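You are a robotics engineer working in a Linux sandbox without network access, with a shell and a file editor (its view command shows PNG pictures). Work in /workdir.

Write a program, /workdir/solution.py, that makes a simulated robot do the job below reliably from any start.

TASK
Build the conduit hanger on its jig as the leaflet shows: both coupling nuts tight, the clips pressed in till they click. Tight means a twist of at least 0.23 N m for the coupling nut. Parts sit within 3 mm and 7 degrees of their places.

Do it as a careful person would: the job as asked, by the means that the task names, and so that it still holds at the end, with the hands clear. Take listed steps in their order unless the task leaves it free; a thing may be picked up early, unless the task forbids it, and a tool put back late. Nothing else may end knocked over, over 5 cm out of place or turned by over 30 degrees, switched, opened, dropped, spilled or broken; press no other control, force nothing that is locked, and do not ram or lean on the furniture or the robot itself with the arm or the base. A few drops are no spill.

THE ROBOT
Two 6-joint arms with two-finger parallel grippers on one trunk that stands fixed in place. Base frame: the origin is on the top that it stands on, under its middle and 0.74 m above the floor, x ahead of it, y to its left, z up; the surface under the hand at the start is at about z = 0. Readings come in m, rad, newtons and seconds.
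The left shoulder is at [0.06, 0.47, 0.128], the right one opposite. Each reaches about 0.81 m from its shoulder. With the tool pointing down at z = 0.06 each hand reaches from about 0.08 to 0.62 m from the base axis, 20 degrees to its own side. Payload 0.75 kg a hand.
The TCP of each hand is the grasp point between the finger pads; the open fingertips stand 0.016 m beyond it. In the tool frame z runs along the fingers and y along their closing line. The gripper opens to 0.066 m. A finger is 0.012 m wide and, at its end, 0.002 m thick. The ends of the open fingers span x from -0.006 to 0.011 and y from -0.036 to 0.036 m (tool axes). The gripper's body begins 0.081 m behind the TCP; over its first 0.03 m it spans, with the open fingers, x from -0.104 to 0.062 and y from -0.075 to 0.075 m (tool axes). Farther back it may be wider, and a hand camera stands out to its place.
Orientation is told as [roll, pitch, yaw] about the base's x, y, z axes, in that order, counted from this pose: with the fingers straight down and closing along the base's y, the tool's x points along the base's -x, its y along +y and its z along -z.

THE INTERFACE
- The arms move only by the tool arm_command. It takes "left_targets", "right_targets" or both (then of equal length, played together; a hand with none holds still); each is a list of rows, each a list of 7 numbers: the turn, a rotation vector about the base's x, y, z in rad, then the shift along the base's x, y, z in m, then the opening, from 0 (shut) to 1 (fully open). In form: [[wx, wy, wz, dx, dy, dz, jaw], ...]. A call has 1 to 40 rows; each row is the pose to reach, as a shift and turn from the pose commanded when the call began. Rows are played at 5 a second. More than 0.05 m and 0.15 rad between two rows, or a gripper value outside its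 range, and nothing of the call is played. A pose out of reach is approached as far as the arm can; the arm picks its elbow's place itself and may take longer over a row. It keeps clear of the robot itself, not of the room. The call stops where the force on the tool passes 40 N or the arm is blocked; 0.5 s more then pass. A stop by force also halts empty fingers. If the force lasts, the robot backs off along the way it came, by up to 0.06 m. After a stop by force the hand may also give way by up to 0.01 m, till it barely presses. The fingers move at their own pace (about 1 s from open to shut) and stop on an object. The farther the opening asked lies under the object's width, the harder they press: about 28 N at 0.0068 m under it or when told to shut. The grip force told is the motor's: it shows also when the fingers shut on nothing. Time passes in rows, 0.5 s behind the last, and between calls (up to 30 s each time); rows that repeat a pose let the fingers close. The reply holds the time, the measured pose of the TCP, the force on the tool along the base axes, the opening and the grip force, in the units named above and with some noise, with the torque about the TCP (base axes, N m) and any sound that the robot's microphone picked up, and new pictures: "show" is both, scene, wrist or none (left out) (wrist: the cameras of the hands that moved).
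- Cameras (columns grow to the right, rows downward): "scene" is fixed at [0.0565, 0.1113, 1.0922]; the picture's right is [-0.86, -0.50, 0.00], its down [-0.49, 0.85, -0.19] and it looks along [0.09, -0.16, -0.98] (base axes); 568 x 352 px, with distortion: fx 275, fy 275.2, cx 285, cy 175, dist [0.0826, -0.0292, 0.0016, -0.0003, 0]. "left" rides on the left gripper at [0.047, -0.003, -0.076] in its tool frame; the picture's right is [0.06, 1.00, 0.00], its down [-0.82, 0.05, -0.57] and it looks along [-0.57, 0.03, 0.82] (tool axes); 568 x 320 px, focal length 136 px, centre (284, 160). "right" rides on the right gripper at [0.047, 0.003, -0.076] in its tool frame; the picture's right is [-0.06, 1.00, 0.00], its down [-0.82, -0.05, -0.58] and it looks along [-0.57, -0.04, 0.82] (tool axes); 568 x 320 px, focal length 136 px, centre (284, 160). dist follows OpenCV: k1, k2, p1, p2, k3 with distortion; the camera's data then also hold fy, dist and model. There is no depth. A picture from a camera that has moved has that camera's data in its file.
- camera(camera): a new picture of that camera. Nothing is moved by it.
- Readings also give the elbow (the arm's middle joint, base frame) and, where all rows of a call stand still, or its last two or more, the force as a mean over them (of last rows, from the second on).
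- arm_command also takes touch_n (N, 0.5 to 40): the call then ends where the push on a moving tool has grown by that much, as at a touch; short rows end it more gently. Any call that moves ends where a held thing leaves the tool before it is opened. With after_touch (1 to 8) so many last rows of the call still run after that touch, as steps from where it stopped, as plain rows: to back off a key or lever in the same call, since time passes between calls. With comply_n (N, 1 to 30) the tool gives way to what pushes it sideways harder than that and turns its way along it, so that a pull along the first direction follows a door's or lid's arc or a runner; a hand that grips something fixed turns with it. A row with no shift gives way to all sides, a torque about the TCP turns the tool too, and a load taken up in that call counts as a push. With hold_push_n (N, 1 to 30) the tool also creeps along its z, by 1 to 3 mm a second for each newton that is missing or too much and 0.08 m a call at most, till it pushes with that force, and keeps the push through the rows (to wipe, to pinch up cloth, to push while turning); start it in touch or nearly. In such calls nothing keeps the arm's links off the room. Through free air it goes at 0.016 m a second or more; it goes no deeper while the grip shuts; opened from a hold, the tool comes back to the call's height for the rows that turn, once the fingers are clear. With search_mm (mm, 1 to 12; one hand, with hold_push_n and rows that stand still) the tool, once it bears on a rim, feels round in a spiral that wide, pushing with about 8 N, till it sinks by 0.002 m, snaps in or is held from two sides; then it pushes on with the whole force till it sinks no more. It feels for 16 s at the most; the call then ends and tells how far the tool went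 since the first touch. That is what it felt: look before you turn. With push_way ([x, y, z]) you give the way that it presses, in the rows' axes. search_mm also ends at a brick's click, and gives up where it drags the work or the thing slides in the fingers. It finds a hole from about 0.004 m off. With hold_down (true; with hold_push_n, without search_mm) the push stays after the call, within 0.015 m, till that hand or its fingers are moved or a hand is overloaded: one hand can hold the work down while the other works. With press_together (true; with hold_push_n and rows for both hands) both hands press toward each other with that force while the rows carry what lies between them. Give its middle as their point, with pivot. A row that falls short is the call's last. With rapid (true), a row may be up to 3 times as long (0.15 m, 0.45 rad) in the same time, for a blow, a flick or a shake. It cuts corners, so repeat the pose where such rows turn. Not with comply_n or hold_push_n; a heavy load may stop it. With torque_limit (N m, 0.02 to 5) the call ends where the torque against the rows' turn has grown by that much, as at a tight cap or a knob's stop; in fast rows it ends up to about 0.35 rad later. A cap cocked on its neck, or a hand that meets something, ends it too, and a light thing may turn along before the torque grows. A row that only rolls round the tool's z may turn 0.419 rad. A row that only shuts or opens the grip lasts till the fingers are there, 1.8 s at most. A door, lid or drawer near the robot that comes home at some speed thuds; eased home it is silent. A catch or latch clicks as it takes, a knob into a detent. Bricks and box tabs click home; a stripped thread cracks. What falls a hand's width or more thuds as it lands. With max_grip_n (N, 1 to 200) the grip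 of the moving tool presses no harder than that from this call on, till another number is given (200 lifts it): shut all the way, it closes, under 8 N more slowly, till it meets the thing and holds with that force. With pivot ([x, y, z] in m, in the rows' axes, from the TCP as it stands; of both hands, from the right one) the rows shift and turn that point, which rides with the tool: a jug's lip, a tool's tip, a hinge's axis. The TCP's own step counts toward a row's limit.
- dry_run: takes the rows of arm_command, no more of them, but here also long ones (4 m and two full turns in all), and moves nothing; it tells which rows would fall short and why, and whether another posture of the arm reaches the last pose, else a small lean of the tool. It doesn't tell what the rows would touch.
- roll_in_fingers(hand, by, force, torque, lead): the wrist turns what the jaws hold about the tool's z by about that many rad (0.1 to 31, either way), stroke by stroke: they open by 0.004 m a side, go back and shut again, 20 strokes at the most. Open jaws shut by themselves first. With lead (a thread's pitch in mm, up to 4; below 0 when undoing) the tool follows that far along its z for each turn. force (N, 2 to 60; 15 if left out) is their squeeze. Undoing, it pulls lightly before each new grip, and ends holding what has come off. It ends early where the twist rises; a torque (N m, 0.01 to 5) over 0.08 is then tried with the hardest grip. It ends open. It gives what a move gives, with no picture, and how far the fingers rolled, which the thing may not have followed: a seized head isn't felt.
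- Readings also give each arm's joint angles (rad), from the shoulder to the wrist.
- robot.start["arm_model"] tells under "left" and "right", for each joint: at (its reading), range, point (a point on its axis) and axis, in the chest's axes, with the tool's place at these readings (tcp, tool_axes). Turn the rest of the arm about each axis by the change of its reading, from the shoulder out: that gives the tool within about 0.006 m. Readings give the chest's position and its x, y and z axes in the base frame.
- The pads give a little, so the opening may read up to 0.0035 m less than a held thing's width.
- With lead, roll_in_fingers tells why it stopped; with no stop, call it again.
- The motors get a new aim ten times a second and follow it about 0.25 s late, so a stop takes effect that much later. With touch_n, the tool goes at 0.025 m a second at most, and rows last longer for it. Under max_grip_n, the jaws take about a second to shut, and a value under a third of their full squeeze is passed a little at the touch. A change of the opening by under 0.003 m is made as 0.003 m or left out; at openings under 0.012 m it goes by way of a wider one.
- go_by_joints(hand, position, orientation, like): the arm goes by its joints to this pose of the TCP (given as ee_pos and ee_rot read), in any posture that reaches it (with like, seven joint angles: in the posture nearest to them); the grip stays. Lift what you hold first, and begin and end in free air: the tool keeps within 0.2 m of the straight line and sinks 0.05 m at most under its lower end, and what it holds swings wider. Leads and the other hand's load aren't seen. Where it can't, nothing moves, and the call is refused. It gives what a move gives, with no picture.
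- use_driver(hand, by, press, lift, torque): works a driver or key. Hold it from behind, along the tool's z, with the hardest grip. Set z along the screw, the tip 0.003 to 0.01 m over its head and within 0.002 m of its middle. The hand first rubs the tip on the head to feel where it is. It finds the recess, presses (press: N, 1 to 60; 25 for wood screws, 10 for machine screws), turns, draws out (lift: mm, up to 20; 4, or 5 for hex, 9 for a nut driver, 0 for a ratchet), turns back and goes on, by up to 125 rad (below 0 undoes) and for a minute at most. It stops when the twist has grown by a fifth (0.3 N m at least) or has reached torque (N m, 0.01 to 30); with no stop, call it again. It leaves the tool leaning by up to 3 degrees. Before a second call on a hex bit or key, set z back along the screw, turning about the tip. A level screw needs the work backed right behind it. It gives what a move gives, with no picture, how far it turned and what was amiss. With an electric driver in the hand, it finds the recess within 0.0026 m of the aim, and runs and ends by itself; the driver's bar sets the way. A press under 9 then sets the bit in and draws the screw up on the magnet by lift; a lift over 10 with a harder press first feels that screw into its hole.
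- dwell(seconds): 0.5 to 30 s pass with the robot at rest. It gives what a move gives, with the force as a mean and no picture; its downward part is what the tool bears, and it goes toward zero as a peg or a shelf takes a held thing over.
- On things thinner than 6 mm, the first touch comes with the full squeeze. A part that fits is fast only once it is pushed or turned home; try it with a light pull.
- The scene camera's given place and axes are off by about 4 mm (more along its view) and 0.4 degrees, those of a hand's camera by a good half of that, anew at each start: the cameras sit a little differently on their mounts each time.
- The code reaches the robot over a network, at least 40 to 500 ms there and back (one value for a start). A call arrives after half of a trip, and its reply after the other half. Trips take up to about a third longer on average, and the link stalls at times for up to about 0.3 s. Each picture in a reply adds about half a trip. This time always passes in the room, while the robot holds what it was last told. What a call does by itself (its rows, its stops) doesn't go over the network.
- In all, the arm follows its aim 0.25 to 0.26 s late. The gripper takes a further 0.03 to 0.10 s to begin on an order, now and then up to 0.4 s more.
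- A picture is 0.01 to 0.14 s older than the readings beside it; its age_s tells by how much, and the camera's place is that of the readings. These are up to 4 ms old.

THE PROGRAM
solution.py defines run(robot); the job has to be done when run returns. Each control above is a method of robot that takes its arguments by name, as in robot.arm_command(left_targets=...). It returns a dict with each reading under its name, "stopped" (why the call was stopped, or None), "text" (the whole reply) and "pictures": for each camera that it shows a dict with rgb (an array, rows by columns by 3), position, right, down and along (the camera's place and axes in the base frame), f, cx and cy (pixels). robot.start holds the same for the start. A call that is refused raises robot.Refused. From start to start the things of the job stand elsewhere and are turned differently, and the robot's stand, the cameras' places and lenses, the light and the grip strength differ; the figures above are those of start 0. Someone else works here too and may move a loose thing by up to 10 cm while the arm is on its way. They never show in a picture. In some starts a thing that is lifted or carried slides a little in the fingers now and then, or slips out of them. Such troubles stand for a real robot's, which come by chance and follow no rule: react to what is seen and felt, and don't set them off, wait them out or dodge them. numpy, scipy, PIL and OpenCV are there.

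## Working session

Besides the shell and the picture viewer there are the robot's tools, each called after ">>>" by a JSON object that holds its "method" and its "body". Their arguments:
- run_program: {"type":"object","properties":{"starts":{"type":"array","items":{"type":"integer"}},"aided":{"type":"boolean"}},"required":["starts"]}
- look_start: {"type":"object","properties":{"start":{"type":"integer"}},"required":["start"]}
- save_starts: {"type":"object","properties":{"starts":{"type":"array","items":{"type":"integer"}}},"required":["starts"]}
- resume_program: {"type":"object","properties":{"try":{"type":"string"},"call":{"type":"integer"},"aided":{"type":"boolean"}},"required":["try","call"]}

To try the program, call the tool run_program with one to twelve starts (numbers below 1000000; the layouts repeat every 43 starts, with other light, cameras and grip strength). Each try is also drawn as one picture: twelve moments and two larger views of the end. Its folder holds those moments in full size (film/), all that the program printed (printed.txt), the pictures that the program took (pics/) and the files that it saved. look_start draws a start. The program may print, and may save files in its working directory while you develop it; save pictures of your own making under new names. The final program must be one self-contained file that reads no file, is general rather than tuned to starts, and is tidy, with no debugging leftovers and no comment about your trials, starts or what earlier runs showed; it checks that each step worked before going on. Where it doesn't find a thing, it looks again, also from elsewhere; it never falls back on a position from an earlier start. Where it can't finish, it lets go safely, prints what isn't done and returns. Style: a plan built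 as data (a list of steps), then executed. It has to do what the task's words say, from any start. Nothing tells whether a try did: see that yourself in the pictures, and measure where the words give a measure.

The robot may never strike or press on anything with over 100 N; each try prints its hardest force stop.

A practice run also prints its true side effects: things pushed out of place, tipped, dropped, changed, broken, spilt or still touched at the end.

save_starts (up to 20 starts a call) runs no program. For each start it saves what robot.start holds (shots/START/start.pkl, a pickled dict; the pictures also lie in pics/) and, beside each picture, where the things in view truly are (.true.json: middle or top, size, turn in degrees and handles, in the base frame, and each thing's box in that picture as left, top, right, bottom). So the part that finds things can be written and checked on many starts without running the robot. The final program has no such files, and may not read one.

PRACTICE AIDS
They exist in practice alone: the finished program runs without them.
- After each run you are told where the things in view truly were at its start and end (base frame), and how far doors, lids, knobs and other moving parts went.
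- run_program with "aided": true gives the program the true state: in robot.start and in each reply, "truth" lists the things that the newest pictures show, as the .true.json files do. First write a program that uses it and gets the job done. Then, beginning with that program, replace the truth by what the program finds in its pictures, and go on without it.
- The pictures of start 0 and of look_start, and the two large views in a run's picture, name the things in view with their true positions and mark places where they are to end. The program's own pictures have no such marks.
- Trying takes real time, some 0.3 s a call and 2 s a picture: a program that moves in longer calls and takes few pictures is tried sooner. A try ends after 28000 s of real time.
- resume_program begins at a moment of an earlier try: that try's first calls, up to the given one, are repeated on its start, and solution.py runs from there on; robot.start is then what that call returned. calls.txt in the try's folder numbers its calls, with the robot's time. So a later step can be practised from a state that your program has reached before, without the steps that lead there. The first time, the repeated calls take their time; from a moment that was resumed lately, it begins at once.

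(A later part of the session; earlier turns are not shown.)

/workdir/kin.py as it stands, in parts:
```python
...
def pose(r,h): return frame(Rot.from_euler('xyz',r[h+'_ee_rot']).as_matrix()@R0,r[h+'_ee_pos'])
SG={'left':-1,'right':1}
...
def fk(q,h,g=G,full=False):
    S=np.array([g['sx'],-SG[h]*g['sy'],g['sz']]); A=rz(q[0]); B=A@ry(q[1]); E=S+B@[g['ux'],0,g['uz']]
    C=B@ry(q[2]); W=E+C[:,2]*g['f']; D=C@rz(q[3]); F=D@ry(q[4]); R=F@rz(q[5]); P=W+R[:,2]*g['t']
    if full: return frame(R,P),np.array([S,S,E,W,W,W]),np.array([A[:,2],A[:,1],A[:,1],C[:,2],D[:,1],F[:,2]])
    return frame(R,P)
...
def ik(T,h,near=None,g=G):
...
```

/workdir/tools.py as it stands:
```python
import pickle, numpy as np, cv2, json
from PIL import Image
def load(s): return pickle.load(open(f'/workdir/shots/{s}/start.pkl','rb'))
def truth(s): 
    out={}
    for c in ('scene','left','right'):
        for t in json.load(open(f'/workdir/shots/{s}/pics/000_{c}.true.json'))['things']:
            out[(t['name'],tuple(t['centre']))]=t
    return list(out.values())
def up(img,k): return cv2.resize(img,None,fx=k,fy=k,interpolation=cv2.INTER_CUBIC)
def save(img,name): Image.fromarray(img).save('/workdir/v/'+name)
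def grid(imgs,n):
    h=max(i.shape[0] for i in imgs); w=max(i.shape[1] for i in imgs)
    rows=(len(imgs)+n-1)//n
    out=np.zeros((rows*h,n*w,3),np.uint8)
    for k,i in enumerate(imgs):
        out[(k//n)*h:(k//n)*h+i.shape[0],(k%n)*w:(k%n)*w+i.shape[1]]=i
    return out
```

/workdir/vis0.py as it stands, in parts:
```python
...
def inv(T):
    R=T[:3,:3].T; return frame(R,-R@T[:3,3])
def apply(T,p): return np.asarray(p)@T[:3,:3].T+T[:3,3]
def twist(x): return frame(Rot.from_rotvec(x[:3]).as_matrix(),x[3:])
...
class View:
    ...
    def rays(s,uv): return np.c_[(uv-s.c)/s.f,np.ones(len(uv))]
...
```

```bash
cd /workdir && cat > t9.py <<'E'
from vis0 import *
from tools import *
import re, collections
np.set_printoptions(linewidth=200,suppress=True,precision=2)
D=[]; why=collections.Counter()
for s in(0,5):
    for h,Ts,tx in pickle.load(open(f'runs/010_start{s}/log.pkl','rb')):
        m=re.search(r'\(row (\d+): ([^;]*);',tx)
        if 'REF' in tx: why['ref']+=1; continue
        k=int(m[1])-1 if m else len(Ts); w=m[2] if m else 'ok'; why[w]+=1
        for T in Ts[:k]: D.append((s,h,T,0))
        if m and 'body' in w: D.append((s,h,Ts[k],1))
print(why); pickle.dump(D,open('body.pkl','wb'))
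ims=[]
for name in('tcp','wrist','block','elbow'):
    im=np.full((420,660,3),255,np.uint8)
    for lab in(0,1):
      for s,h,T,b in D:
        if b!=lab: continue
        _,pts,_=fk(ik(T,h),h,full=True); p=dict(tcp=T[:3,3],wrist=pts[3],block=apply(T,[-0.06,0,-.11]),elbow=pts[2])[name]
        cv2.circle(im,(int(330-p[1]*500),int(290-p[0]*500)),2 if b else 1,((255,0,0) if s==0 else (0,0,255)) if b else (150,200,150),-1)
    cv2.circle(im,(330,290),5,(0,0,0)); cv2.circle(im,(330-235,260),5,(0,0,0)); cv2.circle(im,(330+235,260),5,(0,0,0)); cv2.putText(im,name,(5,20),0,0.7,(0,0,0),2); ims.append(im)
save(grid(ims,2),'a.png')
E
python t9.py
```

```text
Counter({'ok': 694, "the arm would meet the robot's body": 622, 'joint 6 at its end (1 is at the shoulder)': 80, 'the arm is stretched': 2, 'joint 5, 6 at its end (1 is at the shoulder)': 1, 'joint 2 at its end (1 is at the shoulder)': 1})
```

View /workdir/v/a.png

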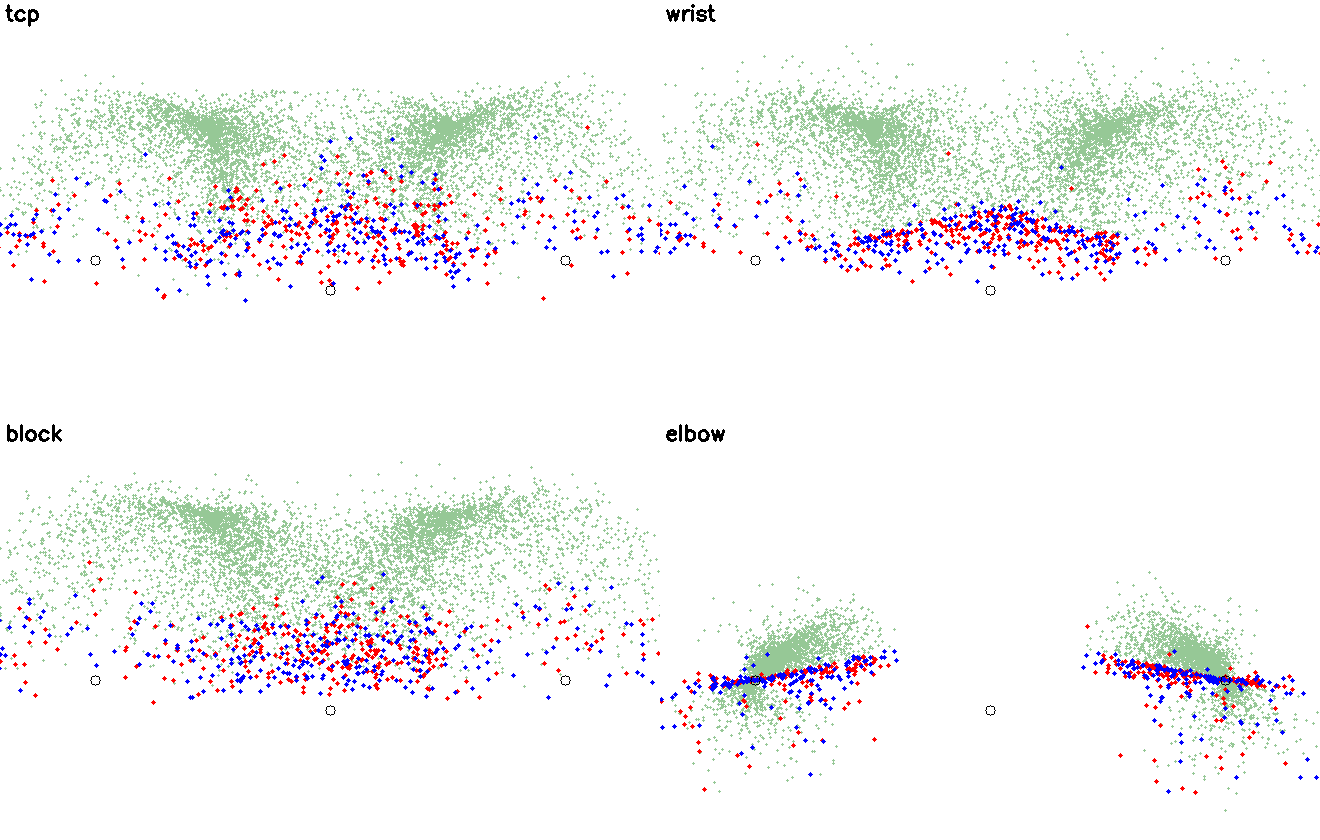

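```bash
cd /workdir && cat > t9.py <<'E'
from vis0 import *
from tools import *
np.set_printoptions(linewidth=200,suppress=True,precision=2)
D=pickle.load(open('body.pkl','rb'))
Q=np.array([ik(T,h)*[SG[h],1,1,SG[h],1,SG[h]] for s,h,T,b in D]); B=np.array([d[3] for d in D])>0; H=np.array([d[1] for d in D]); S=np.array([d[0] for d in D])
for s in (0,5):
  for h in SG:
    k=(H==h)&(S==s); print(s,h,'ok range',Q[k&~B].min(0),Q[k&~B].max(0), np.sort(Q[k&B&(Q[:,0]>1.2),0])[:8])
k=B&(Q[:,0]<1.33); print(k.sum())
for i in np.nonzero(k)[0][:60]:
    s,h,T,b=D[i]; blk=apply(T,[-0.06,0,-.11]); print(h[0],Q[i],T[:3,3],'r %.2f'%np.hypot(T[0,3]-.06,abs(T[1,3])-.47),blk)
E
python t9.py
```

```text
0 left ok range [-1.09 -1.07  0.57 -1.41  0.48 -2.68] [1.34 1.12 2.82 1.4  2.06 2.84] [1.29 1.34 1.34 1.35 1.35 1.35 1.36 1.36]
0 right ok range [-1.16 -1.05  0.6  -2.22  0.32 -2.83] [1.35 1.05 2.81 1.35 2.02 2.8 ] [1.2  1.35 1.35 1.35 1.35 1.36 1.36 1.36]
5 left ok range [-1.14 -1.04  0.63 -1.29  0.44 -2.79] [1.35 0.93 2.73 1.21 2.04 2.84] [1.23 1.24 1.27 1.34 1.35 1.35 1.35 1.35]
5 right ok range [-1.14 -1.22  0.66 -2.57  0.34 -2.7 ] [1.35 0.99 2.91 1.77 2.08 2.85] [1.29 1.34 1.34 1.35 1.35 1.36 1.36 1.36]
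162
l [-0.84 -0.83  2.76  0.    1.22 -1.49] [0.13 0.54 0.07] r 0.10 [0.17 0.51 0.18]
l [ 1.17 -0.76  2.62  0.    1.28 -0.7 ] [0.11 0.36 0.1 ] r 0.12 [0.09 0.3  0.21]
l [-1.26 -0.86  2.27 -0.    1.73  0.04] [0.09 0.57 0.22] r 0.11 [0.11 0.63 0.33]
l [-1.26 -0.59  2.12 -0.    1.61 -0.06] [0.12 0.64 0.22] r 0.18 [0.14 0.7  0.33]
l [ 1.09 -0.74  2.76 -0.    1.12  1.62] [0.11 0.37 0.06] r 0.11 [0.16 0.4  0.17]
l [-1.31 -0.19  2.24 -0.07  1.67  0.08] [0.09 0.63 0.13] r 0.16 [0.12 0.73 0.19]
l [ 0.06 -0.8   2.64  0.2   1.7   0.46] [0.1  0.43 0.12] r 0.06 [0.19 0.47 0.19]
l [-1.23 -0.6   2.54  0.    1.2   2.1 ] [0.11 0.62 0.1 ] r 0.16 [0.05 0.61 0.21]
l [-1.21 -0.75  2.55 -0.    1.34 -1.59] [0.11 0.59 0.12] r 0.13 [0.16 0.57 0.23]
l [ 0.31 -0.38  2.72  0.    0.8   0.97] [0.21 0.42 0.02] r 0.16 [0.26 0.46 0.13]
l [ 0.02 -0.2   2.46 -0.22  1.44 -0.03] [0.19 0.51 0.08] r 0.13 [0.29 0.48 0.14]
l [ 0.91 -0.14  2.59  0.31  1.43  0.28] [0.06 0.37 0.06] r 0.10 [0.17 0.32 0.1 ]
l [-1.38 -0.39  2.34 -0.21  1.51 -0.38] [0.05 0.63 0.13] r 0.16 [0.11 0.71 0.21]
l [-1.44 -0.54  2.08  0.    1.6  -0.06] [0.08 0.66 0.23] r 0.20 [0.1  0.72 0.34]
l [ 0.93 -0.73  2.99  0.88  1.15 -2.14] [-0.01  0.33  0.06] r 0.16 [0.02 0.35 0.18]
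l [ 0.52 -0.35  2.61  0.44  1.12  0.89] [0.15 0.33 0.06] r 0.17 [0.23 0.39 0.13]
l [-0.69 -0.66  2.85  0.32  0.62  2.25] [0.22 0.55 0.04] r 0.18 [0.12 0.55 0.12]
l [-1.11 -1.26  2.88  0.67  1.94 -2.06] [0.14 0.38 0.12] r 0.13 [0.13 0.41 0.24]
l [-1.32 -0.59  2.59 -0.    1.14  0.64] [0.1  0.62 0.09] r 0.16 [0.07 0.68 0.2 ]
l [ 0.74 -0.78  2.77  0.18  1.92  0.23] [0.01 0.47 0.12] r 0.05 [0.12 0.41 0.16]
l [-0.53 -0.72  2.98 -0.57  0.7   1.37] [0.13 0.59 0.02] r 0.14 [0.13 0.6  0.15]
l [-1.27 -0.4   2.35  0.    1.19 -0.47] [0.12 0.68 0.12] r 0.22 [0.17 0.72 0.23]
l [-1.37 -0.97  2.63 -0.    1.48 -1.11] [0.08 0.55 0.12] r 0.09 [0.14 0.57 0.23]
l [-0.97 -0.44  2.39 -0.19  1.54  2.45] [0.11 0.61 0.13] r 0.14 [0.09 0.61 0.25]
l [-1.32 -0.88  2.53 -0.    1.49  1.55] [0.09 0.57 0.14] r 0.11 [0.03 0.59 0.25]
l [-1.29 -0.69  2.32  0.38  1.74  1.05] [0.16 0.56 0.2 ] r 0.13 [0.09 0.63 0.27]
l [-1.33 -0.31  2.48 -0.34  1.68 -0.39] [0.02 0.57 0.12] r 0.11 [0.1  0.66 0.16]
l [ 0.66 -0.83  2.69 -0.    1.28 -2.19] [0.14 0.4  0.09] r 0.11 [0.09 0.39 0.2 ]
l [ 0.46 -0.35  2.79  0.81  1.17  0.73] [0.09 0.31 0.06] r 0.17 [0.18 0.39 0.1 ]
l [ 1.   -0.77  2.77 -0.    1.14  0.44] [0.12 0.38 0.06] r 0.11 [0.17 0.35 0.17]
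l [-0.58 -0.5   2.8   0.    0.84  0.82] [0.17 0.54 0.02] r 0.13 [0.18 0.6  0.13]
l [ 1.17 -0.68  2.89  0.    0.93  0.19] [0.1  0.38 0.02] r 0.10 [0.13 0.33 0.13]
l [ 0.23 -0.72  2.6  -0.    1.26  0.81] [0.19 0.44 0.1 ] r 0.13 [0.24 0.47 0.21]
l [1.29 0.02 2.63 0.63 1.15 0.4 ] [-0.01  0.33  0.02] r 0.16 [0.1  0.28 0.06]
l [-1.2  -0.17  2.41  0.26  1.43 -1.87] [0.16 0.59 0.08] r 0.15 [0.2  0.62 0.19]
l [ 0.44 -1.1   2.66 -0.    1.58 -2.05] [0.11 0.45 0.12] r 0.06 [0.07 0.41 0.23]
r [ 1.14  0.21  2.12  0.66  1.35 -2.47] [ 0.06 -0.18  0.06] r 0.29 [ 0.1  -0.18  0.18]
r [-1.2  -0.71  2.51  0.1   1.7   0.33] [ 0.1  -0.53  0.14] r 0.08 [ 0.11 -0.63  0.22]
r [ 0.51 -0.6   2.69 -0.    1.05  2.21] [ 0.18 -0.4   0.06] r 0.14 [ 0.17 -0.46  0.17]
r [-1.4  -0.45  2.62  0.34  1.16 -1.51] [ 0.14 -0.6   0.07] r 0.15 [ 0.17 -0.63  0.19]
r [-1.47 -0.63  2.37 -0.19  1.63 -0.26] [ 0.03 -0.59  0.16] r 0.13 [ 0.08 -0.67  0.25]
r [-1.4  -0.23  2.48  0.28  1.14  0.62] [ 0.14 -0.64  0.06] r 0.19 [ 0.08 -0.71  0.14]
r [-0.04 -0.81  2.86  0.48  1.15  1.34] [ 0.15 -0.39  0.06] r 0.12 [ 0.15 -0.49  0.13]
r [-0.   -0.35  2.6   0.26  1.26 -2.65] [ 0.18 -0.42  0.06] r 0.13 [ 0.17 -0.42  0.19]
r [-1.34 -0.14  2.39  0.27  1.43 -1.91] [ 0.14 -0.61  0.08] r 0.16 [ 0.18 -0.65  0.19]
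r [-0.37 -1.07  2.66 -0.    1.55 -0.8 ] [ 0.12 -0.49  0.12] r 0.07 [ 0.18 -0.47  0.23]
r [-0.26 -1.07  2.86  0.    1.35 -2.23] [ 0.12 -0.49  0.06] r 0.06 [ 0.09 -0.43  0.17]
r [-0.44 -0.12  2.57 -0.47  1.37  2.72] [ 0.12 -0.6   0.06] r 0.14 [ 0.15 -0.59  0.18]
r [-0.6  -1.13  2.67 -0.    1.6  -1.48] [ 0.1  -0.5   0.12] r 0.05 [ 0.14 -0.45  0.23]
r [ 0.62 -0.94  2.62  0.    1.46  2.03] [ 0.13 -0.42  0.12] r 0.09 [ 0.14 -0.48  0.23]
r [-1.26 -0.76  2.4   0.    1.51  0.11] [ 0.1  -0.6   0.17] r 0.13 [ 0.11 -0.66  0.28]
r [-0.95 -1.2   2.94 -0.32  1.08  0.82] [ 0.07 -0.58  0.06] r 0.12 [ 0.07 -0.59  0.19]
r [ 0.29 -0.2   2.66  0.58  0.85  0.97] [ 0.2  -0.34  0.02] r 0.19 [ 0.25 -0.43  0.09]
r [ 1.06 -0.58  2.68 -0.    1.04 -1.87] [ 0.13 -0.34  0.06] r 0.14 [ 0.07 -0.33  0.17]
r [-0.24 -0.74  2.64  0.    1.24  2.07] [ 0.18 -0.5   0.09] r 0.13 [ 0.14 -0.54  0.2 ]
r [-0.09 -0.46  2.78 -0.    0.83 -0.9 ] [ 0.2  -0.48  0.02] r 0.14 [ 0.24 -0.44  0.13]
r [-0.   -0.17  2.88 -2.51  0.4  -0.35] [ 0.33 -0.52  0.02] r 0.27 [ 0.21 -0.48  0.06]
r [-0.06 -0.73  2.91 -0.    0.96  0.57] [ 0.15 -0.48  0.02] r 0.09 [ 0.2  -0.51  0.13]
r [-0.96 -0.74  2.99  0.91  1.11  1.05] [ 0.22 -0.45  0.06] r 0.16 [ 0.12 -0.52  0.1 ]
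r [ 0.41 -0.61  2.7   0.    1.06 -1.52] [ 0.19 -0.42  0.06] r 0.14 [ 0.16 -0.36  0.17]
```

```bash
cd /workdir && python -c "
from tools import *
log,st=pickle.load(open('runs/009_start0/log.pkl','rb'))
E=[r for h,t,a,r in log if t=='jaw' and h=='left']
print([(r['left_finger_gap'],r['left_gripper_force'],r['time_s']) for r in E])
g=lambda r:(255*(r['pictures']['left']['rgb']/255.)**0.55).astype(np.uint8)
save(up(grid([g(E[i]) for i in (0,2,4,6)],2),1.4),'a.png')
"
```

```text
[(0.0661, 0.1, 93.0), (0.0528, 0.2, 94.5), (0.0409, 0.1, 95.9), (0.0301, 0.1, 97.2), (0.0199, 0.2, 98.6), (0.0101, 0.0, 100.0), (0.0, 21.6, 101.4)]
```

View /workdir/v/a.png

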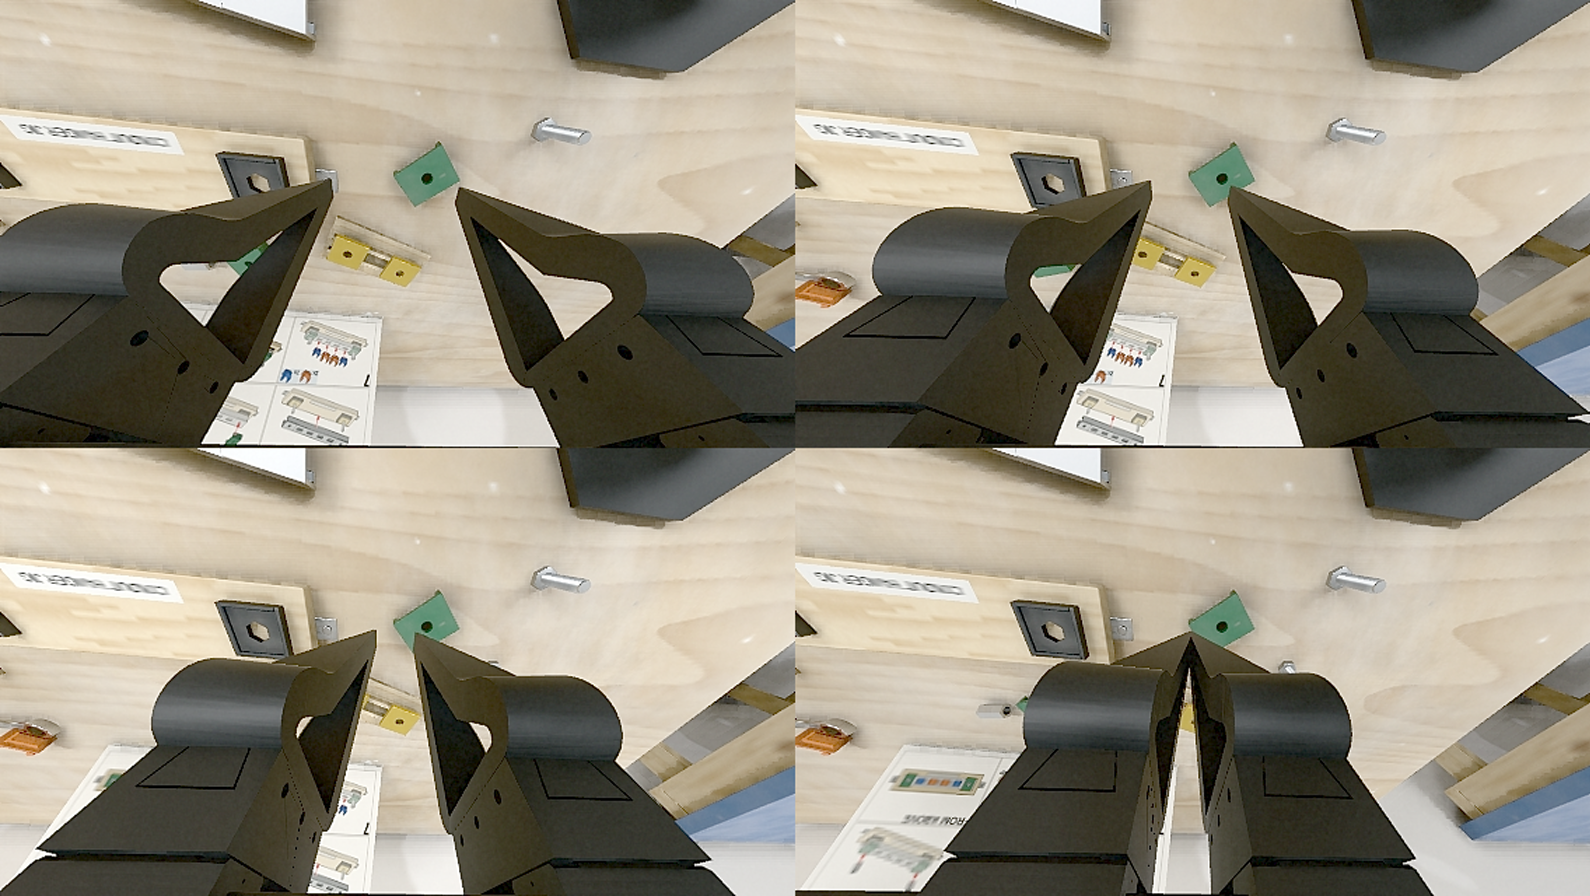

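```bash
cd /workdir && python -c "
from tools import *
log,st=pickle.load(open('runs/009_start0/log.pkl','rb'))
E=[r for h,t,a,r in log if t=='jaw' and h=='left']
g=lambda r:(255*(r['pictures']['left']['rgb']/255.)**0.45).astype(np.uint8)
out=[]
for i in (0,4):
    im=up(g(E[i])[115:320,0:290],3)
    for x in range(0,290,20): cv2.putText(im,str(x),(x*3,10),0,0.35,(255,0,0)); cv2.line(im,(x*3+1,12),(x*3+1,20),(255,0,0))
    for y in range(120,320,20): cv2.putText(im,str(y),(0,(y-115)*3+4),0,0.35,(255,0,0))
    for x in range(0,290,20):
        for y in range(120,320,20): cv2.circle(im,(x*3+1,(y-115)*3+1),1,(255,0,0))
    out.append(im)
save(grid(out,2),'a.png')
"
```

```text
(no output)
```

View /workdir/v/a.png

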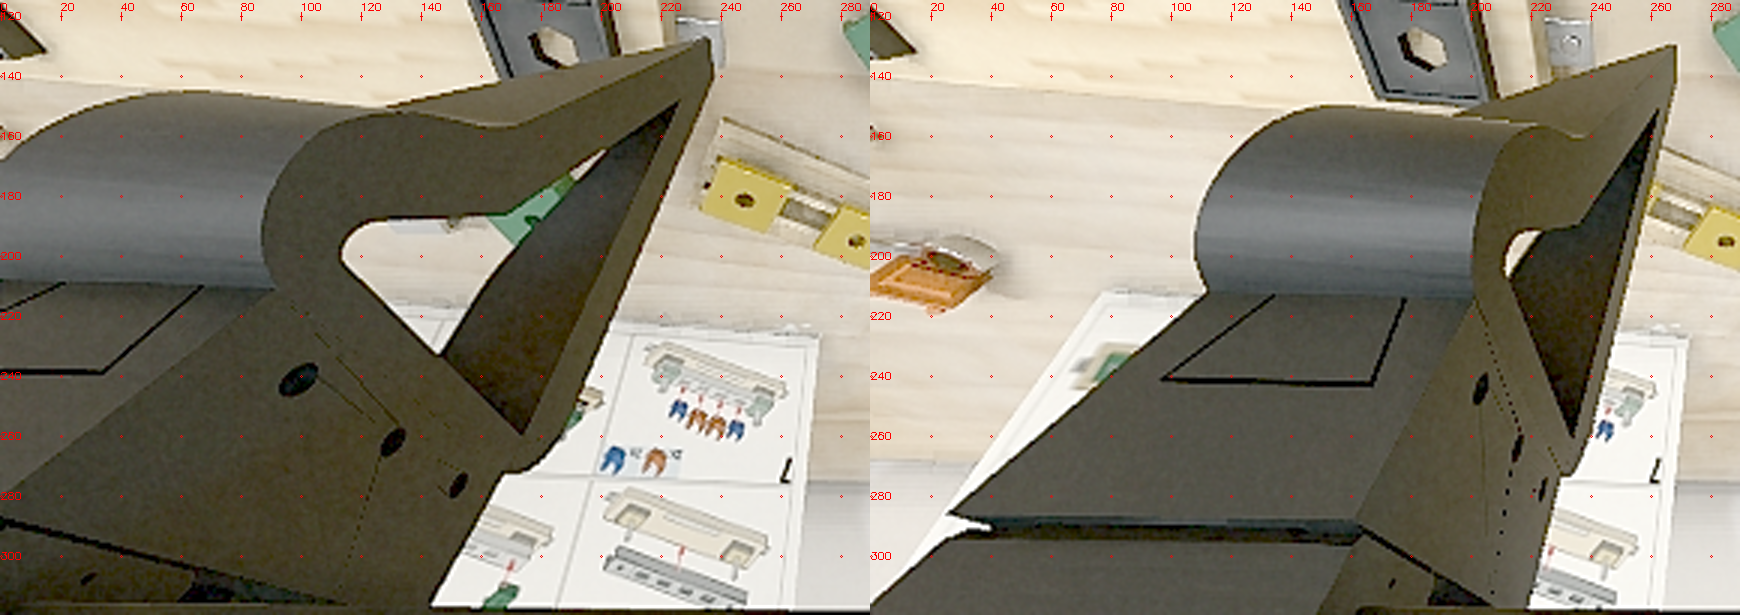

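```bash
cd /workdir && cat > t9.py <<'E'
from vis0 import *
from tools import *
np.set_printoptions(linewidth=200,suppress=True,precision=1)
log,st=pickle.load(open('runs/009_start0/log.pkl','rb'))
E=[r for h,t,a,r in log if t=='jaw' and h=='left']
v=View(E[0]['pictures']['left']); M=inv(pose(E[0],'left'))@v.told; print(M[:3,3]*1e3)
M=M@twist(np.array([4.5,0.5,-0.7,1.2,0.1,-0.8])*1e-3*np.array([0,0,0,0,0,0]))
P=dict(tipA=((708,38),(1676,45)),tipB=((715,72),(1676,80)),hollow=((680,98),(1659,108)),hollow2=((523,435),(1575,440)),heel=((530,470),(1575,473)),knee=((510,127),(1583,138)),cyl_top=((400,113),(1535,125)),cyl_end=((272,288),(1474,298)),cylside=((262,240),(1474,245)),low=((430,606),(1545,610)),sq=((103,373),(1373,385)))
for k,(a,b) in P.items():
    A=[];B=[]
    for (x,y),gap in(((a[0],a[1]),.0661),((b[0]-870,b[1]),.0199)):
        d=M[:3,:3]@v.rays(np.array([[(x-1)/3,(y-1)/3+115]]))[0]; d/=np.linalg.norm(d); N=np.eye(3)-np.outer(d,d); A.append(N); B.append(N@(M[:3,3]+[0,gap/2,0]))
    x=np.linalg.lstsq(np.vstack(A),np.concatenate(B),rcond=None); print(k,x[0]*1e3,np.sqrt(x[1])*1e3)
# outer points on single view with assumed x/z
def onplane(px,py,axis,val,gap=.0199):
    d=M[:3,:3]@v.rays(np.array([[(px-870-1)/3,(py-1)/3+115]]))[0]; t=(val-M[axis,3])/d[axis]; return (M[:3,3]+t*d+[0,gap/2,0])*1e3
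print(onplane(1207,290,2,-0.046),onplane(948,513,2,-0.066))
E
python t9.py; ls runs/009_start0/film
```

```text
[ 48.7  -3.5 -76.1]
tipA [ 9.9 -2.  15.8] [0.2]
tipB [-0.2 -2.1 17.7] [0.5]
hollow [ 2.8 -4.1 -1. ] [0.7]
hollow2 [-15.4  -8.7 -55.4] [0.1]
heel [-21.8  -9.1 -57.1] [0.]
knee [ 20.1  -8.  -37.2] [0.1]
cyl_top [ 27.2  -9.1 -45.4] [0.1]
cyl_end [ 20.7 -10.  -58.6] [0.1]
cylside [ 24.2  -9.8 -56.9] [0.4]
low [-12.9  -7.  -70.1] [0.1]
sq [ 20.5 -13.2 -64.4] [0.]
[  0.5 -53.9 -46. ] [ -2.2 -57.2 -66. ]
00_0s.png
01_17s.png
02_29s.png
03_47s.png
04_69s.png
05_81s.png
06_97s.png
07_109s.png
08_129s.png
09_153s.png
10_173s.png
11_201s.png
```

```bash
mkdir -p /workdir/src && cd /workdir && cat > src/a_geometry.py <<'E'
"""Builds the conduit hanger on its jig with two arms, guided by the hand cameras."""
import heapq
import itertools

import cv2
import numpy as np
from scipy import ndimage
from scipy.optimize import least_squares
from scipy.spatial import cKDTree
from scipy.spatial.transform import Rotation

MM = 1e-3
DEG = np.pi / 180
UP = np.array([0.0, 0.0, 1.0])


class Trouble(Exception):
    """A step did not work out; the caller may look again and retry."""


# ---------------------------------------------------------------- rigid motions

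def rot_x(a):
    c, s = np.cos(a), np.sin(a)
    return np.array([[1, 0, 0], [0, c, -s], [0, s, c]])


def rot_y(a):
    c, s = np.cos(a), np.sin(a)
    return np.array([[c, 0, s], [0, 1, 0], [-s, 0, c]])


def rot_z(a):
    c, s = np.cos(a), np.sin(a)
    return np.array([[c, -s, 0], [s, c, 0], [0, 0, 1]])


def frame(turn=None, place=(0, 0, 0)):
    T = np.eye(4)
    if turn is not None:
        T[:3, :3] = turn
    T[:3, 3] = place
    return T


def shift(x=0.0, y=0.0, z=0.0):
    return frame(None, (x, y, z))


def inverse(T):
    return frame(T[:3, :3].T, -T[:3, :3].T @ T[:3, 3])


def carry(T, points):
    return np.asarray(points) @ T[:3, :3].T + T[:3, 3]


def nudged(T, step):
    """T turned about its own origin by step[:3] and shifted by step[3:], both in the outer axes."""
    return frame(Rotation.from_rotvec(step[:3]).as_matrix() @ T[:3, :3], T[:3, 3] + step[3:])


def step_to(A, B):
    """The step that nudges B onto A."""
    return np.r_[Rotation.from_matrix(A[:3, :3] @ B[:3, :3].T).as_rotvec(), A[:3, 3] - B[:3, 3]]


def wrapped(angle, period=2 * np.pi):
    return (angle + period / 2) % period - period / 2


def length(v):
    return float(np.linalg.norm(v))


FINGERS_DOWN = np.diag([-1.0, 1.0, -1.0])


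def tool_pose(place, yaw=0.0, pitch=0.0, roll=0.0):
    return frame(rot_z(yaw) @ rot_y(pitch) @ rot_x(roll) @ FINGERS_DOWN, place)


# ---------------------------------------------------------------- kinematics

SIDE = {'left': 1, 'right': -1}
UPPER_ARM, FOREARM, HAND = np.array([0.0596, 0.0, 0.3]), 0.3, 0.1998


def shoulder(side):
    return np.array([0.06, 0.47 * SIDE[side], 0.128])


def chain(q, side):
    """The tool's pose, and a point on and the direction of each joint's axis."""
    base = rot_z(q[0])
    upper = base @ rot_y(q[1])
    fore = upper @ rot_y(q[2])
    rolled = fore @ rot_z(q[3])
    bent = rolled @ rot_y(q[4])
    start = shoulder(side)
    elbow = start + upper @ UPPER_ARM
    wrist = elbow + fore[:, 2] * FOREARM
    points = np.array([start, start, elbow, wrist, wrist, wrist])
    axes = np.array([UP, base[:, 1], base[:, 1], fore[:, 2], rolled[:, 1], bent[:, 2]])
    return frame(bent @ rot_z(q[5]), wrist + bent[:, 2] * HAND), points, axes


def forward(q, side):
    return chain(q, side)[0]


def jacobian(q, side, point=None):
    T, points, axes = chain(q, side)
    return np.vstack([axes.T, np.cross(axes, (T[:3, 3] if point is None else point) - points).T])


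def joints_for(T, side):
    """Joint angles for a pose or a stack of poses, elbow up; NaN where the arm is too short."""
    turn = T[..., :3, :3]
    wrist = T[..., :3, 3] - turn[..., 2] * HAND - shoulder(side)
    out, span = np.hypot(wrist[..., 0], wrist[..., 1]), length(UPPER_ARM)
    crook = np.arctan2(UPPER_ARM[0], UPPER_ARM[2])
    with np.errstate(invalid='ignore'):
        bend = np.arccos((out ** 2 + wrist[..., 2] ** 2 - span ** 2 - FOREARM ** 2) / (2 * span * FOREARM))
    q0 = np.arctan2(wrist[..., 1], wrist[..., 0])
    q1 = np.arctan2(out, wrist[..., 2]) - np.arctan2(FOREARM * np.sin(bend), span + FOREARM * np.cos(bend)) - crook
    q2 = bend + crook
    c, s, ce, se = (v[..., None] for v in (np.cos(q0), np.sin(q0), np.cos(q1 + q2), np.sin(q1 + q2)))
    ahead = c * turn[..., 0, :] + s * turn[..., 1, :]
    x, y = ce * ahead - se * turn[..., 2, :], c * turn[..., 1, :] - s * turn[..., 0, :]
    z = se * ahead + ce * turn[..., 2, :]
    return np.stack([q0, q1, q2, np.arctan2(y[..., 2], x[..., 2]), np.arccos(np.clip(z[..., 2], -1, 1)),
                     np.arctan2(z[..., 1], -z[..., 0])], -1)


def gravity_torques(q, side):
    """Roughly what the arm's own weight asks of each joint, in N m."""
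    T, points, axes = chain(q, side)
    masses = [(1, 1.0, (points[0] + points[2]) / 2), (2, 1.0, (points[2] + points[3]) / 2),
              (5, 0.9, points[3] + 0.07 * T[:3, 2] - 0.015 * T[:3, 0])]
    torques = np.zeros(6)
    for last, mass, centre in masses:
        arm = centre - points
        torques[:last + 1] += (9.8 * mass * (arm[:, 0] * axes[:, 1] - arm[:, 1] * axes[:, 0]))[:last + 1]
    return torques
E
cat > exp.py <<'E'
import pickle
class Arm:
    def __init__(s, robot, side, log):
        s.robot, s.side, s.log = robot, side, log
        s.bias = np.zeros((2, 6)); s.jaw = 1.0; s.read(robot.start); s.cmd = s.q.copy()
    def read(s, r):
        s.reply = r
        s.pose = frame(Rotation.from_euler('xyz', r[s.side + '_ee_rot']).as_matrix() @ FINGERS_DOWN, r[s.side + '_ee_pos'])
        m = -SIDE[s.side]; q = np.array(r[s.side + '_joint angles'])[[0, 1, 3, 4, 5, 6]] * [m, 1, 1, m, 1, m]
        w = np.array([1, 1, 1, 10, 10, 10.])
        s.q = q + np.linalg.lstsq(np.vstack([jacobian(q, s.side) * w[:, None], np.eye(6)]), np.r_[step_to(s.pose, forward(q, s.side)) * w, np.zeros(6)], rcond=None)[0]
    def sync(s, T):
        s.read(s.robot.go_by_joints(hand=s.side, position=list(T[:3, 3]), orientation=list(Rotation.from_matrix(T[:3, :3] @ FINGERS_DOWN).as_euler('xyz')))); s.cmd = joints_for(T, s.side)
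    def edges(s, q):
        g = gravity_torques(q, s.side)
        c = np.array([0, -3.5 - 2.3 * g[1], -1.5 * g[2], -12 * g[3], -5 * g[4], 0]); w = np.array([2.3, 8.5 + 1.4 * abs(g[1]), 7.5, 2.5, 4.5, 3])
        return np.array([c - w, c + w]) * 1e-3 + s.bias
    def play(s, cmds, tag='', hold=3, **k):
        T0 = forward(s.cmd, s.side); rows = []; last = s.cmd
        for c in cmds:
            d = [step_to(forward(last + (c - last) * (t + .25), s.side), forward(last + (c - last) * t, s.side)) for t in (0, .25, .5, .75)]
            n = int(4 * max(max(length(x[:3]) / .14, length(x[3:]) / .045) for x in d)) + 1
            rows += [list(step_to(forward(last + (c - last) * (i + 1) / n, s.side), T0)) + [s.jaw] for i in range(n)]; last = c
        r = s.robot.arm_command(**{s.side + '_targets': rows + rows[-1:] * hold}, **k); s.cmd = last; q0 = s.q; s.read(r)
        if r['stopped'] or 'out of reach' in r['text']: print(tag, r['stopped'], r['text'][-300:]); s.cmd = s.q.copy()
        s.log.append((s.side, tag, s.cmd, s.q, r)); return r
    def go(s, q, learn=True, **k):
        e = s.edges(q); dq = q - s.q; up = dq > 0; still = abs(dq) < np.array([.15, .15, .15, .6, .6, 1.5]) * 1e-3
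        lead = np.where(up, e[1], e[0]); now = s.cmd - s.q
        lead = np.where(still, now + 0.2 * (e.mean(0) - now), lead); q0 = s.q
        r = s.play([q + lead], **k)
        if learn:
            miss = (q - s.q) * ~still; j = np.arange(6)
            s.bias[up * 1, j] += miss; s.bias[1 - up, j] += 0.3 * miss
        return r
def run(robot):
    log = []; rng = np.random.default_rng(1); np.set_printoptions(precision=1, suppress=True, linewidth=200)
    a = Arm(robot, 'left', log); a.sync(tool_pose([0.3, 0.3, 0.2]))
    a.go(joints_for(tool_pose([0.3, 0.2, 0.12]), 'left'))
    for sg in (1, -1):
        a.play([a.cmd + sg * np.array([15, 50, -40, 20, 25, 15]) * 1e-3], hold=0)
        for k in range(6):
            q = a.q; t = a.reply['time_s']; a.read(robot.dwell(seconds=0.5)); print('%.1f' % (a.reply['time_s'] - t), (a.q - q) * 1e3)
    for P in ([0.28, 0.17, 0.12], [0.28, 0.0, 0.12], [0.25, 0.4, 0.12]):
        T = tool_pose(P)
        for k in range(5):
            if k: T = nudged(T, np.r_[rng.normal(size=3) * 0.01, rng.normal(size=3) * 0.002])
            if k == 3: T = nudged(T, np.r_[0, 0, 0, 0, 0, -0.02])
            errs = []
            for j in range(4):
                a.go(a.q + np.linalg.solve(jacobian(a.q, 'left'), step_to(T, a.pose)) if j or k else joints_for(T, 'left'), tag='fine'); errs.append(step_to(a.pose, T) * 1e3)
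            print(' | '.join(' '.join('%.1f' % x for x in e[3:]) for e in errs), errs[-1][:3], a.bias[0] * 1e3, a.bias[1] * 1e3)
    pickle.dump(log, open('log.pkl', 'wb'))
E
cat src/a_geometry.py exp.py > solution.py; python -c "
exec(open('solution.py').read())
q=np.array([-.7,.2,1.3,.3,1.5,-.5]); print(joints_for(forward(q,'left'),'left')); print(gravity_torques(q,'left'))"
```

```text
[-0.7  0.2  1.3  0.3  1.5 -0.5]
[ 0.          7.08017373  4.30451344 -0.23956352  0.19496437  0.02547411]
```

>>> {"method": "run_program", "body": {"starts": [0], "aided": true}}

```text
start 0: the program ran to its end; ended at 123 s after 76 calls; force stops 0; side effects: none; picture: runs/011_start0/film.png
truly, at the start (base frame, m): slotted strut middle [0.131, 0.088, 0.011], turned -98.0 degrees; hex bolt middle [0.309, 0.42, 0.024], turned 68.0 degrees; square washer middle [0.391, 0.319, 0.017], turned -112.0 degrees; saddle washer middle [0.262, 0.332, 0.008], turned 40.0 degrees; hex bolt middle [0.211, 0.431, 0.024], turned 157.0 degrees; square washer middle [0.364, 0.252, 0.017], turned -112.0 degrees; saddle washer middle [0.396, 0.126, 0.008], turned -161.0 degrees; coupling nut middle [0.269, -0.42, 0.009], turned -135.0 degrees; coupling nut middle [0.407, 0.057, 0.009], turned -84.0 degrees; small conduit clip middle [0.186, -0.386, 0.011], turned -65.0 degrees; large conduit clip middle [0.424, -0.301, 0.014], turned 132.0 degrees; large conduit clip middle [0.484, -0.204, 0.016], turned 31.0 degrees; small conduit clip middle [0.283, -0.204, 0.011], turned -102.0 degrees; washer holder middle [0.378, 0.286, 0.007], turned -112.0 degrees; clip holder middle [0.35, -0.25, 0.008], turned -90.0 degrees; conduit hanger leaflet middle [0.606, 0.087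, 0.133], turned -93.0 degrees
truly, at the end (base frame, m): slotted strut middle [0.131, 0.088, 0.011], turned -98.0 degrees; hex bolt middle [0.309, 0.42, 0.024], turned 68.0 degrees; square washer middle [0.391, 0.319, 0.017], turned -112.0 degrees; saddle washer middle [0.262, 0.332, 0.008], turned 40.0 degrees; hex bolt middle [0.211, 0.431, 0.024], turned 157.0 degrees; square washer middle [0.364, 0.252, 0.017], turned -112.0 degrees; saddle washer middle [0.396, 0.126, 0.008], turned -161.0 degrees; coupling nut middle [0.269, -0.42, 0.009], turned -135.0 degrees; coupling nut middle [0.407, 0.057, 0.009], turned -84.0 degrees; small conduit clip middle [0.186, -0.386, 0.011], turned -65.0 degrees; large conduit clip middle [0.424, -0.301, 0.014], turned 132.0 degrees; large conduit clip middle [0.484, -0.204, 0.016], turned 31.0 degrees; small conduit clip middle [0.283, -0.204, 0.011], turned -102.0 degrees; washer holder middle [0.378, 0.286, 0.007], turned -112.0 degrees; clip holder middle [0.35, -0.25, 0.008], turned -90.0 degrees; spanner middle [0.459, -0.273, 0.005], turned -94.0 degrees
.1]
1.4 [ 0.3  0.  -1.1  0.1  0.8  0.1]
1.3 [ 0.   0.3 -0.7  0.  -0.1  0. ]
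1.3 [ 0.3  0.2 -0.6  0.1  0.3  0.1]
1.5 [ 0.2  0.1 -0.9  0.1  0.5  0.1]
1.3 [ 0.   0.4 -0.7  0.   0.3  0. ]
1.3 [-0.7 -1.3  3.5 -4.8 -2.6  0.5]
1.3 [-0.2 -0.8  1.2 -0.1 -0.9 -0.1]
1.3 [-0.5 -0.7  0.8  0.3 -0.1 -0.3]
1.4 [-0.4 -0.4  0.6 -0.2 -0.5 -0.2]
1.3 [-0.2 -0.3  0.1 -0.1  0.2 -0.1]
1.3 [-0.2 -0.7  0.4 -0.1 -0.1 -0.1]
0.3 2.1 -2.5 | 0.5 -0.2 0.8 | -0.3 -0.4 0.5 | 0.8 -0.4 0.1 [ 0. -2.  5.] [-2.3  2.3 -2.1  0.4  3.1 -7.6] [-1.3 -2.1 -2.9 -0.2  5.  -2.3]
-0.9 0.3 -0.8 | 0.4 -0.1 0.6 | 1.0 -0.6 1.3 | -1.5 -0.3 -0.2 [ 1.5 -3.2 -6.3] [ 2.9  3.  -0.6 -3.1  2.1 -1.5] [ 0.3 -0.6 -3.1 -2.6  3.4  0.7]
-0.7 0.0 -0.6 | 0.2 -0.2 -0.8 | 0.7 -0.2 0.5 | 0.4 0.0 0.6 [-3.1  1.9  7.1] [0.2 1.8 1.6 0.2 4.  0.8] [-1.2 -2.8 -2.2 -0.3  0.7 -2.1]
0.4 0.8 0.9 | -0.1 -0.2 -0.2 | -0.9 0.1 0.7 | 0.0 1.0 -0.5 [ 4.2 -4.5 -4. ] [ 1.8  1.4  4.8 -2.  -0.2  1.3] [ 0.2 -3.2 -0.9 -5.7 -7.3 -0.7]
-0.3 -0.7 -0.8 | -0.4 0.1 0.2 | 0.2 -1.0 -0.4 | 0.9 0.1 -0.3 [ 3.1 -0.9 -2. ] [ 1.5 -0.9  6.   2.6  0.3  2.5] [ 0.9 -6.  -1.7 -0.7 -6.   0. ]
1.0 1.3 0.0 | -0.3 -0.6 -0.5 | 0.7 -0.3 0.5 | 0.3 -0.1 -0.6 [-4. -2. -0.] [ 0.6  0.4 -0.6 -1.2  7.2  2.9] [ 0.7 -3.3 -4.7 -4.1  0.6 -2.4]
-0.7 0.3 0.3 | 0.4 0.4 0.3 | -0.2 0.4 0.2 | -0.2 0.2 0.2 [-2.9 -0.1 -1.6] [ 0.  -0.3 -7.5 -0.3 -0.1  1.2] [-0.9  1.8 -1.4 -1.3  4.8 -2.8]
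-0.5 -0.4 -0.3 | 0.9 0.3 0.4 | -0.3 -0.3 -0.1 | 0.1 -0.0 0.0 [-1.1 -0.   2.8] [ 1.   2.1 -2.4 -0.6  4.2  3.7] [-0.8 -1.6 -4.4 -2.7  1.2 -2.2]
-0.1 -0.2 1.6 | 0.4 0.2 -0.9 | -0.1 -1.1 -0.5 | -1.4 0.8 -1.1 [ 2.   4.5 -1. ] [ 0.5  1.   0.1  1.8 -2.1  0.6] [-0.1 -5.7 -1.9  0.8  1.1 -3.2]
0.9 0.6 0.2 | -0.8 -0.4 0.6 | -0.2 0.9 1.0 | 0.6 -0.6 0.2 [-6.4  1.9 -2.5] [-0.5  4.1 -2.1  3.   4.6 -5.2] [-1.9 -0.3 -5.7  1.9  0.6 -8.1]
0.8 -0.1 0.8 | 0.0 0.2 -0.3 | 0.7 -0.7 0.9 | 0.6 -0.7 0.9 [-2. -2.  4.] [ 3.6  4.   2.6  3.7  4.3 -2.2] [-0.3 -0.3  0.3 -1.7 -0.   2.2]
-0.3 -0.1 0.0 | -0.7 0.8 -0.7 | -0.3 0.1 -0.1 | 0.6 -0.1 0.7 [-2.9 -5.9  5.8] [ 4.4  5.4  2.   0.8  3.6 -0.9] [-0.3 -0.8 -1.4 -3.5 -3.   1.1]
-0.2 1.2 0.6 | 0.3 -0.7 -0.2 | -0.5 0.2 -0.5 | -0.3 0.3 -0.2 [1.3 1.9 3.6] [ 2.7  5.   1.5  0.1 -1.2 -1.3] [-1.9 -2.5 -0.5 -5.3 -4.6 -1.8]
-0.2 0.8 1.2 | -0.0 0.1 -0.7 | 0.6 -0.2 0.3 | -0.3 -0.6 0.3 [-1.2 -0.8 -4.6] [ -5.3   4.    3.8   2.3   0.1 -12.7] [-4.3 -1.3  0.   2.1 -4.5 -4.1]
0.8 0.4 -0.0 | -0.1 0.2 -0.3 | 0.2 -0.6 -0.4 | -0.2 1.0 0.5 [ 3.4 -5.5 -2.1] [-4.6  5.1  2.  -1.7  1.3  0.3] [-1.8 -1.  -2.3 -3.7 -0.7 -2.8]
```

```bash
cd /workdir && head -12 runs/011_start0/printed.txt; python -c "
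import pickle,numpy as np
np.set_printoptions(linewidth=220,suppress=True,precision=1)
log=pickle.load(open('runs/011_start0/log.pkl','rb'))
for a,b in list(zip(log,log[1:]))[22:46]: print('dcmd',(b[2]-a[2])*1e3,'dq',(b[3]-a[3])*1e3,'d',(b[2]-b[3])*1e3,'%.1f'%(b[4]['time_s']-a[4]['time_s']))
"
```

```text
1.3 [ 0.3  1.9 -1.8  0.2  0.3  0.1]
1.4 [ 0.3  0.  -1.1  0.1  0.8  0.1]
1.3 [ 0.   0.3 -0.7  0.  -0.1  0. ]
1.3 [ 0.3  0.2 -0.6  0.1  0.3  0.1]
1.5 [ 0.2  0.1 -0.9  0.1  0.5  0.1]
1.3 [ 0.   0.4 -0.7  0.   0.3  0. ]
1.3 [-0.7 -1.3  3.5 -4.8 -2.6  0.5]
1.3 [-0.2 -0.8  1.2 -0.1 -0.9 -0.1]
1.3 [-0.5 -0.7  0.8  0.3 -0.1 -0.3]
1.4 [-0.4 -0.4  0.6 -0.2 -0.5 -0.2]
1.3 [-0.2 -0.3  0.1 -0.1  0.2 -0.1]
1.3 [-0.2 -0.7  0.4 -0.1 -0.1 -0.1]
dcmd [-213.9  525.8 -839.3   22.9  337.2 -216.8] dq [-206.1  493.5 -819.9   14.8  327.9 -208.8] d [ -4.6  -2.7 -19.5   5.6   7.4  -8.5] 2.4
dcmd [ -3.7   7.1 -12.4   2.2   9.7  -6.8] dq [ -6.6  11.2 -17.9   7.1  13.9 -16. ] d [ -1.7  -6.8 -14.    0.7   3.2   0.7] 1.7
dcmd [  7.5 -44.7  18.5  -4.8 -11.5  11.9] dq [ 2.9 -3.1  2.1 -2.4 -3.4 12. ] d [  3.  -48.4   2.4  -1.7  -4.8   0.5] 1.6
dcmd [-0.4 -1.2  3.8 -2.7 -1.3 -4.5] dq [ 0.3 -3.4  9.6 -2.2 -8.5 -3.8] d [  2.3 -46.1  -3.4  -2.2   2.4  -0.1] 1.7
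dcmd [ -7.6 -28.4  46.8   7.6 -46.   -2.4] dq [ -4.3 -23.9  37.1   4.8 -33.   -3.8] d [ -1.1 -50.7   6.3   0.5 -10.6   1.3] 1.6
dcmd [  5.1  -5.3  10.1  -0.2 -13.8   2.1] dq [  2.4  -7.9  13.8  -1.2 -17.3   2.3] d [  1.6 -48.    2.5   1.6  -7.1   1.1] 1.7
dcmd [ -4.5  43.  -17.9  -0.3  11.5   0.1] dq [-1.1 -0.3  0.8  0.   0.   1.4] d [ -1.8  -4.7 -16.2   1.2   4.4  -0.3] 1.6
dcmd [-0.5  4.  -6.3  1.2  5.  -0.5] dq [-0.   0.7 -1.2 -0.3  0.4  1. ] d [ -2.3  -1.5 -21.3   2.7   9.   -1.8] 1.6
dcmd [  4.3  17.  -33.3  20.4  33.5   1.2] dq [  1.   17.4 -33.   15.8  32.2  -0.2] d [  1.   -2.  -21.7   7.2  10.3  -0.3] 1.7
dcmd [ -3.6 -46.1  22.9   4.  -15.8   2.7] dq [-1.3 -3.5  4.  11.1 -3.9  2.4] d [ -1.4 -44.5  -2.7   0.1  -1.5  -0. ] 1.6
dcmd [  3.5  44.8 -21.2  -8.9  14.8  -0.9] dq [ 0.1  5.7 -8.5 -6.9  8.8  1.9] d [  2.1  -5.4 -15.4  -1.9   4.5  -2.8] 1.7
dcmd [  0.5 -43.1  19.4   3.1 -12.4  -1.9] dq [ 1.1 -4.4  7.2 -0.3 -7.1 -5.5] d [  1.5 -44.1  -3.2   1.5  -0.7   0.7] 1.7
dcmd [ -9.6  47.   58.4  13.7 -76.7  -8.6] dq [ -5.1   9.8  49.9   8.5 -70.6  -7.4] d [-3.  -6.9  5.3  6.6 -6.8 -0.5] 1.6
dcmd [-1.8  1.1  3.5  5.5 -3.7 -2.9] dq [-1.6  3.4  2.7  7.5 -2.9 -1. ] d [-3.3 -9.1  6.2  4.6 -7.5 -2.4] 1.6
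dcmd [ -0.5 -38.  -19.7  -6.3   1.4  -1. ] dq [-1.7  0.5 -2.1 -0.6 -2.2 -1.8] d [ -2.1 -47.6 -11.4  -1.2  -3.9  -1.7] 1.6
dcmd [ 5.  -2.5 20.7 -1.9  9.2  1. ] dq [ 0.8 -4.7  9.9 -4.  -0.   1.6] d [  2.2 -45.4  -0.6   0.9   5.3  -2.3] 1.7
dcmd [ -6.3  -1.1   2.2  16.  -21.3  -4.5] dq [ -1.1  -2.8   4.5  14.1 -11.3  -3.7] d [ -3.1 -43.7  -2.9   2.8  -4.8  -3.1] 1.6
dcmd [ -1.1  37.  -14.1  -5.1  13.1  -0.5] dq [-3.6 -0.5 -0.4 -0.3 -0.3 -3.3] d [ -0.5  -6.1 -16.6  -2.    8.7  -0.3] 1.7
dcmd [ 5.5  2.8 -2.8 -2.   3.4  2.5] dq [ 4.   1.4 -4.  -5.3  9.   6. ] d [  0.9  -4.7 -15.5   1.3   3.1  -3.8] 1.7
dcmd [ -3.2   1.9  12.4   3.9 -13.3  -4.1] dq [  0.6   0.9   1.3  -1.  -10.    0.3] d [-2.8 -3.6 -4.4  6.2 -0.3 -8.2] 1.6
dcmd [  792.7 -1064.3  1258.    -47.4  -167.5   792.7] dq [  791.8 -1052.2  1255.    -43.8  -167.1   789.5] d [ -1.9 -15.8  -1.4   2.6  -0.7  -5. ] 3.7
dcmd [-3.7  1.9  2.8  4.1  0.2  0.2] dq [ -6.    0.3   3.7   6.8  -1.4 -10.2] d [  0.4 -14.1  -2.4  -0.1   1.    5.4] 1.6
dcmd [  4.1  -2.  -13.5  -5.7   4.3   2.3] dq [ 3.5 -0.2 -4.1 -7.2  1.5  7. ] d [  1.1 -15.9 -11.8   1.4   3.8   0.7] 1.7
dcmd [ 0.9 -0.2 13.7 -0.1 -1.   4.5] dq [-0.1 -0.2  0.2 -0.1  0.2 -0. ] d [  2.  -15.9   1.8   1.3   2.7   5.2] 1.6
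```

```bash
cd /workdir && python - <<'E'
s=open('exp.py').read().split('def run(robot):')[0]
open('armx.py','w').write(s)
open('exp.py','w').write('''
def run(robot):
    log = []; rng = np.random.default_rng(1); np.set_printoptions(precision=1, suppress=True, linewidth=200)
    a = Arm(robot, 'left', log); a.sync(tool_pose([0.3, 0.3, 0.2]))
    a.go(joints_for(tool_pose([0.3, 0.2, 0.12]), 'left'))
    for j,st in ((5,1.5),(5,-1.5),(0,.6),(0,-.6),(3,1.5),(4,1.5),(1,1)):
        for k in range(14):
            a.play([a.cmd + np.eye(6)[j] * st * 1e-3], tag=str((j,st)), hold=1)
    pickle.dump(log, open('log.pkl', 'wb'))
''')
E
cat src/a_geometry.py armx.py exp.py > solution.py
```

```text
(no output)
```

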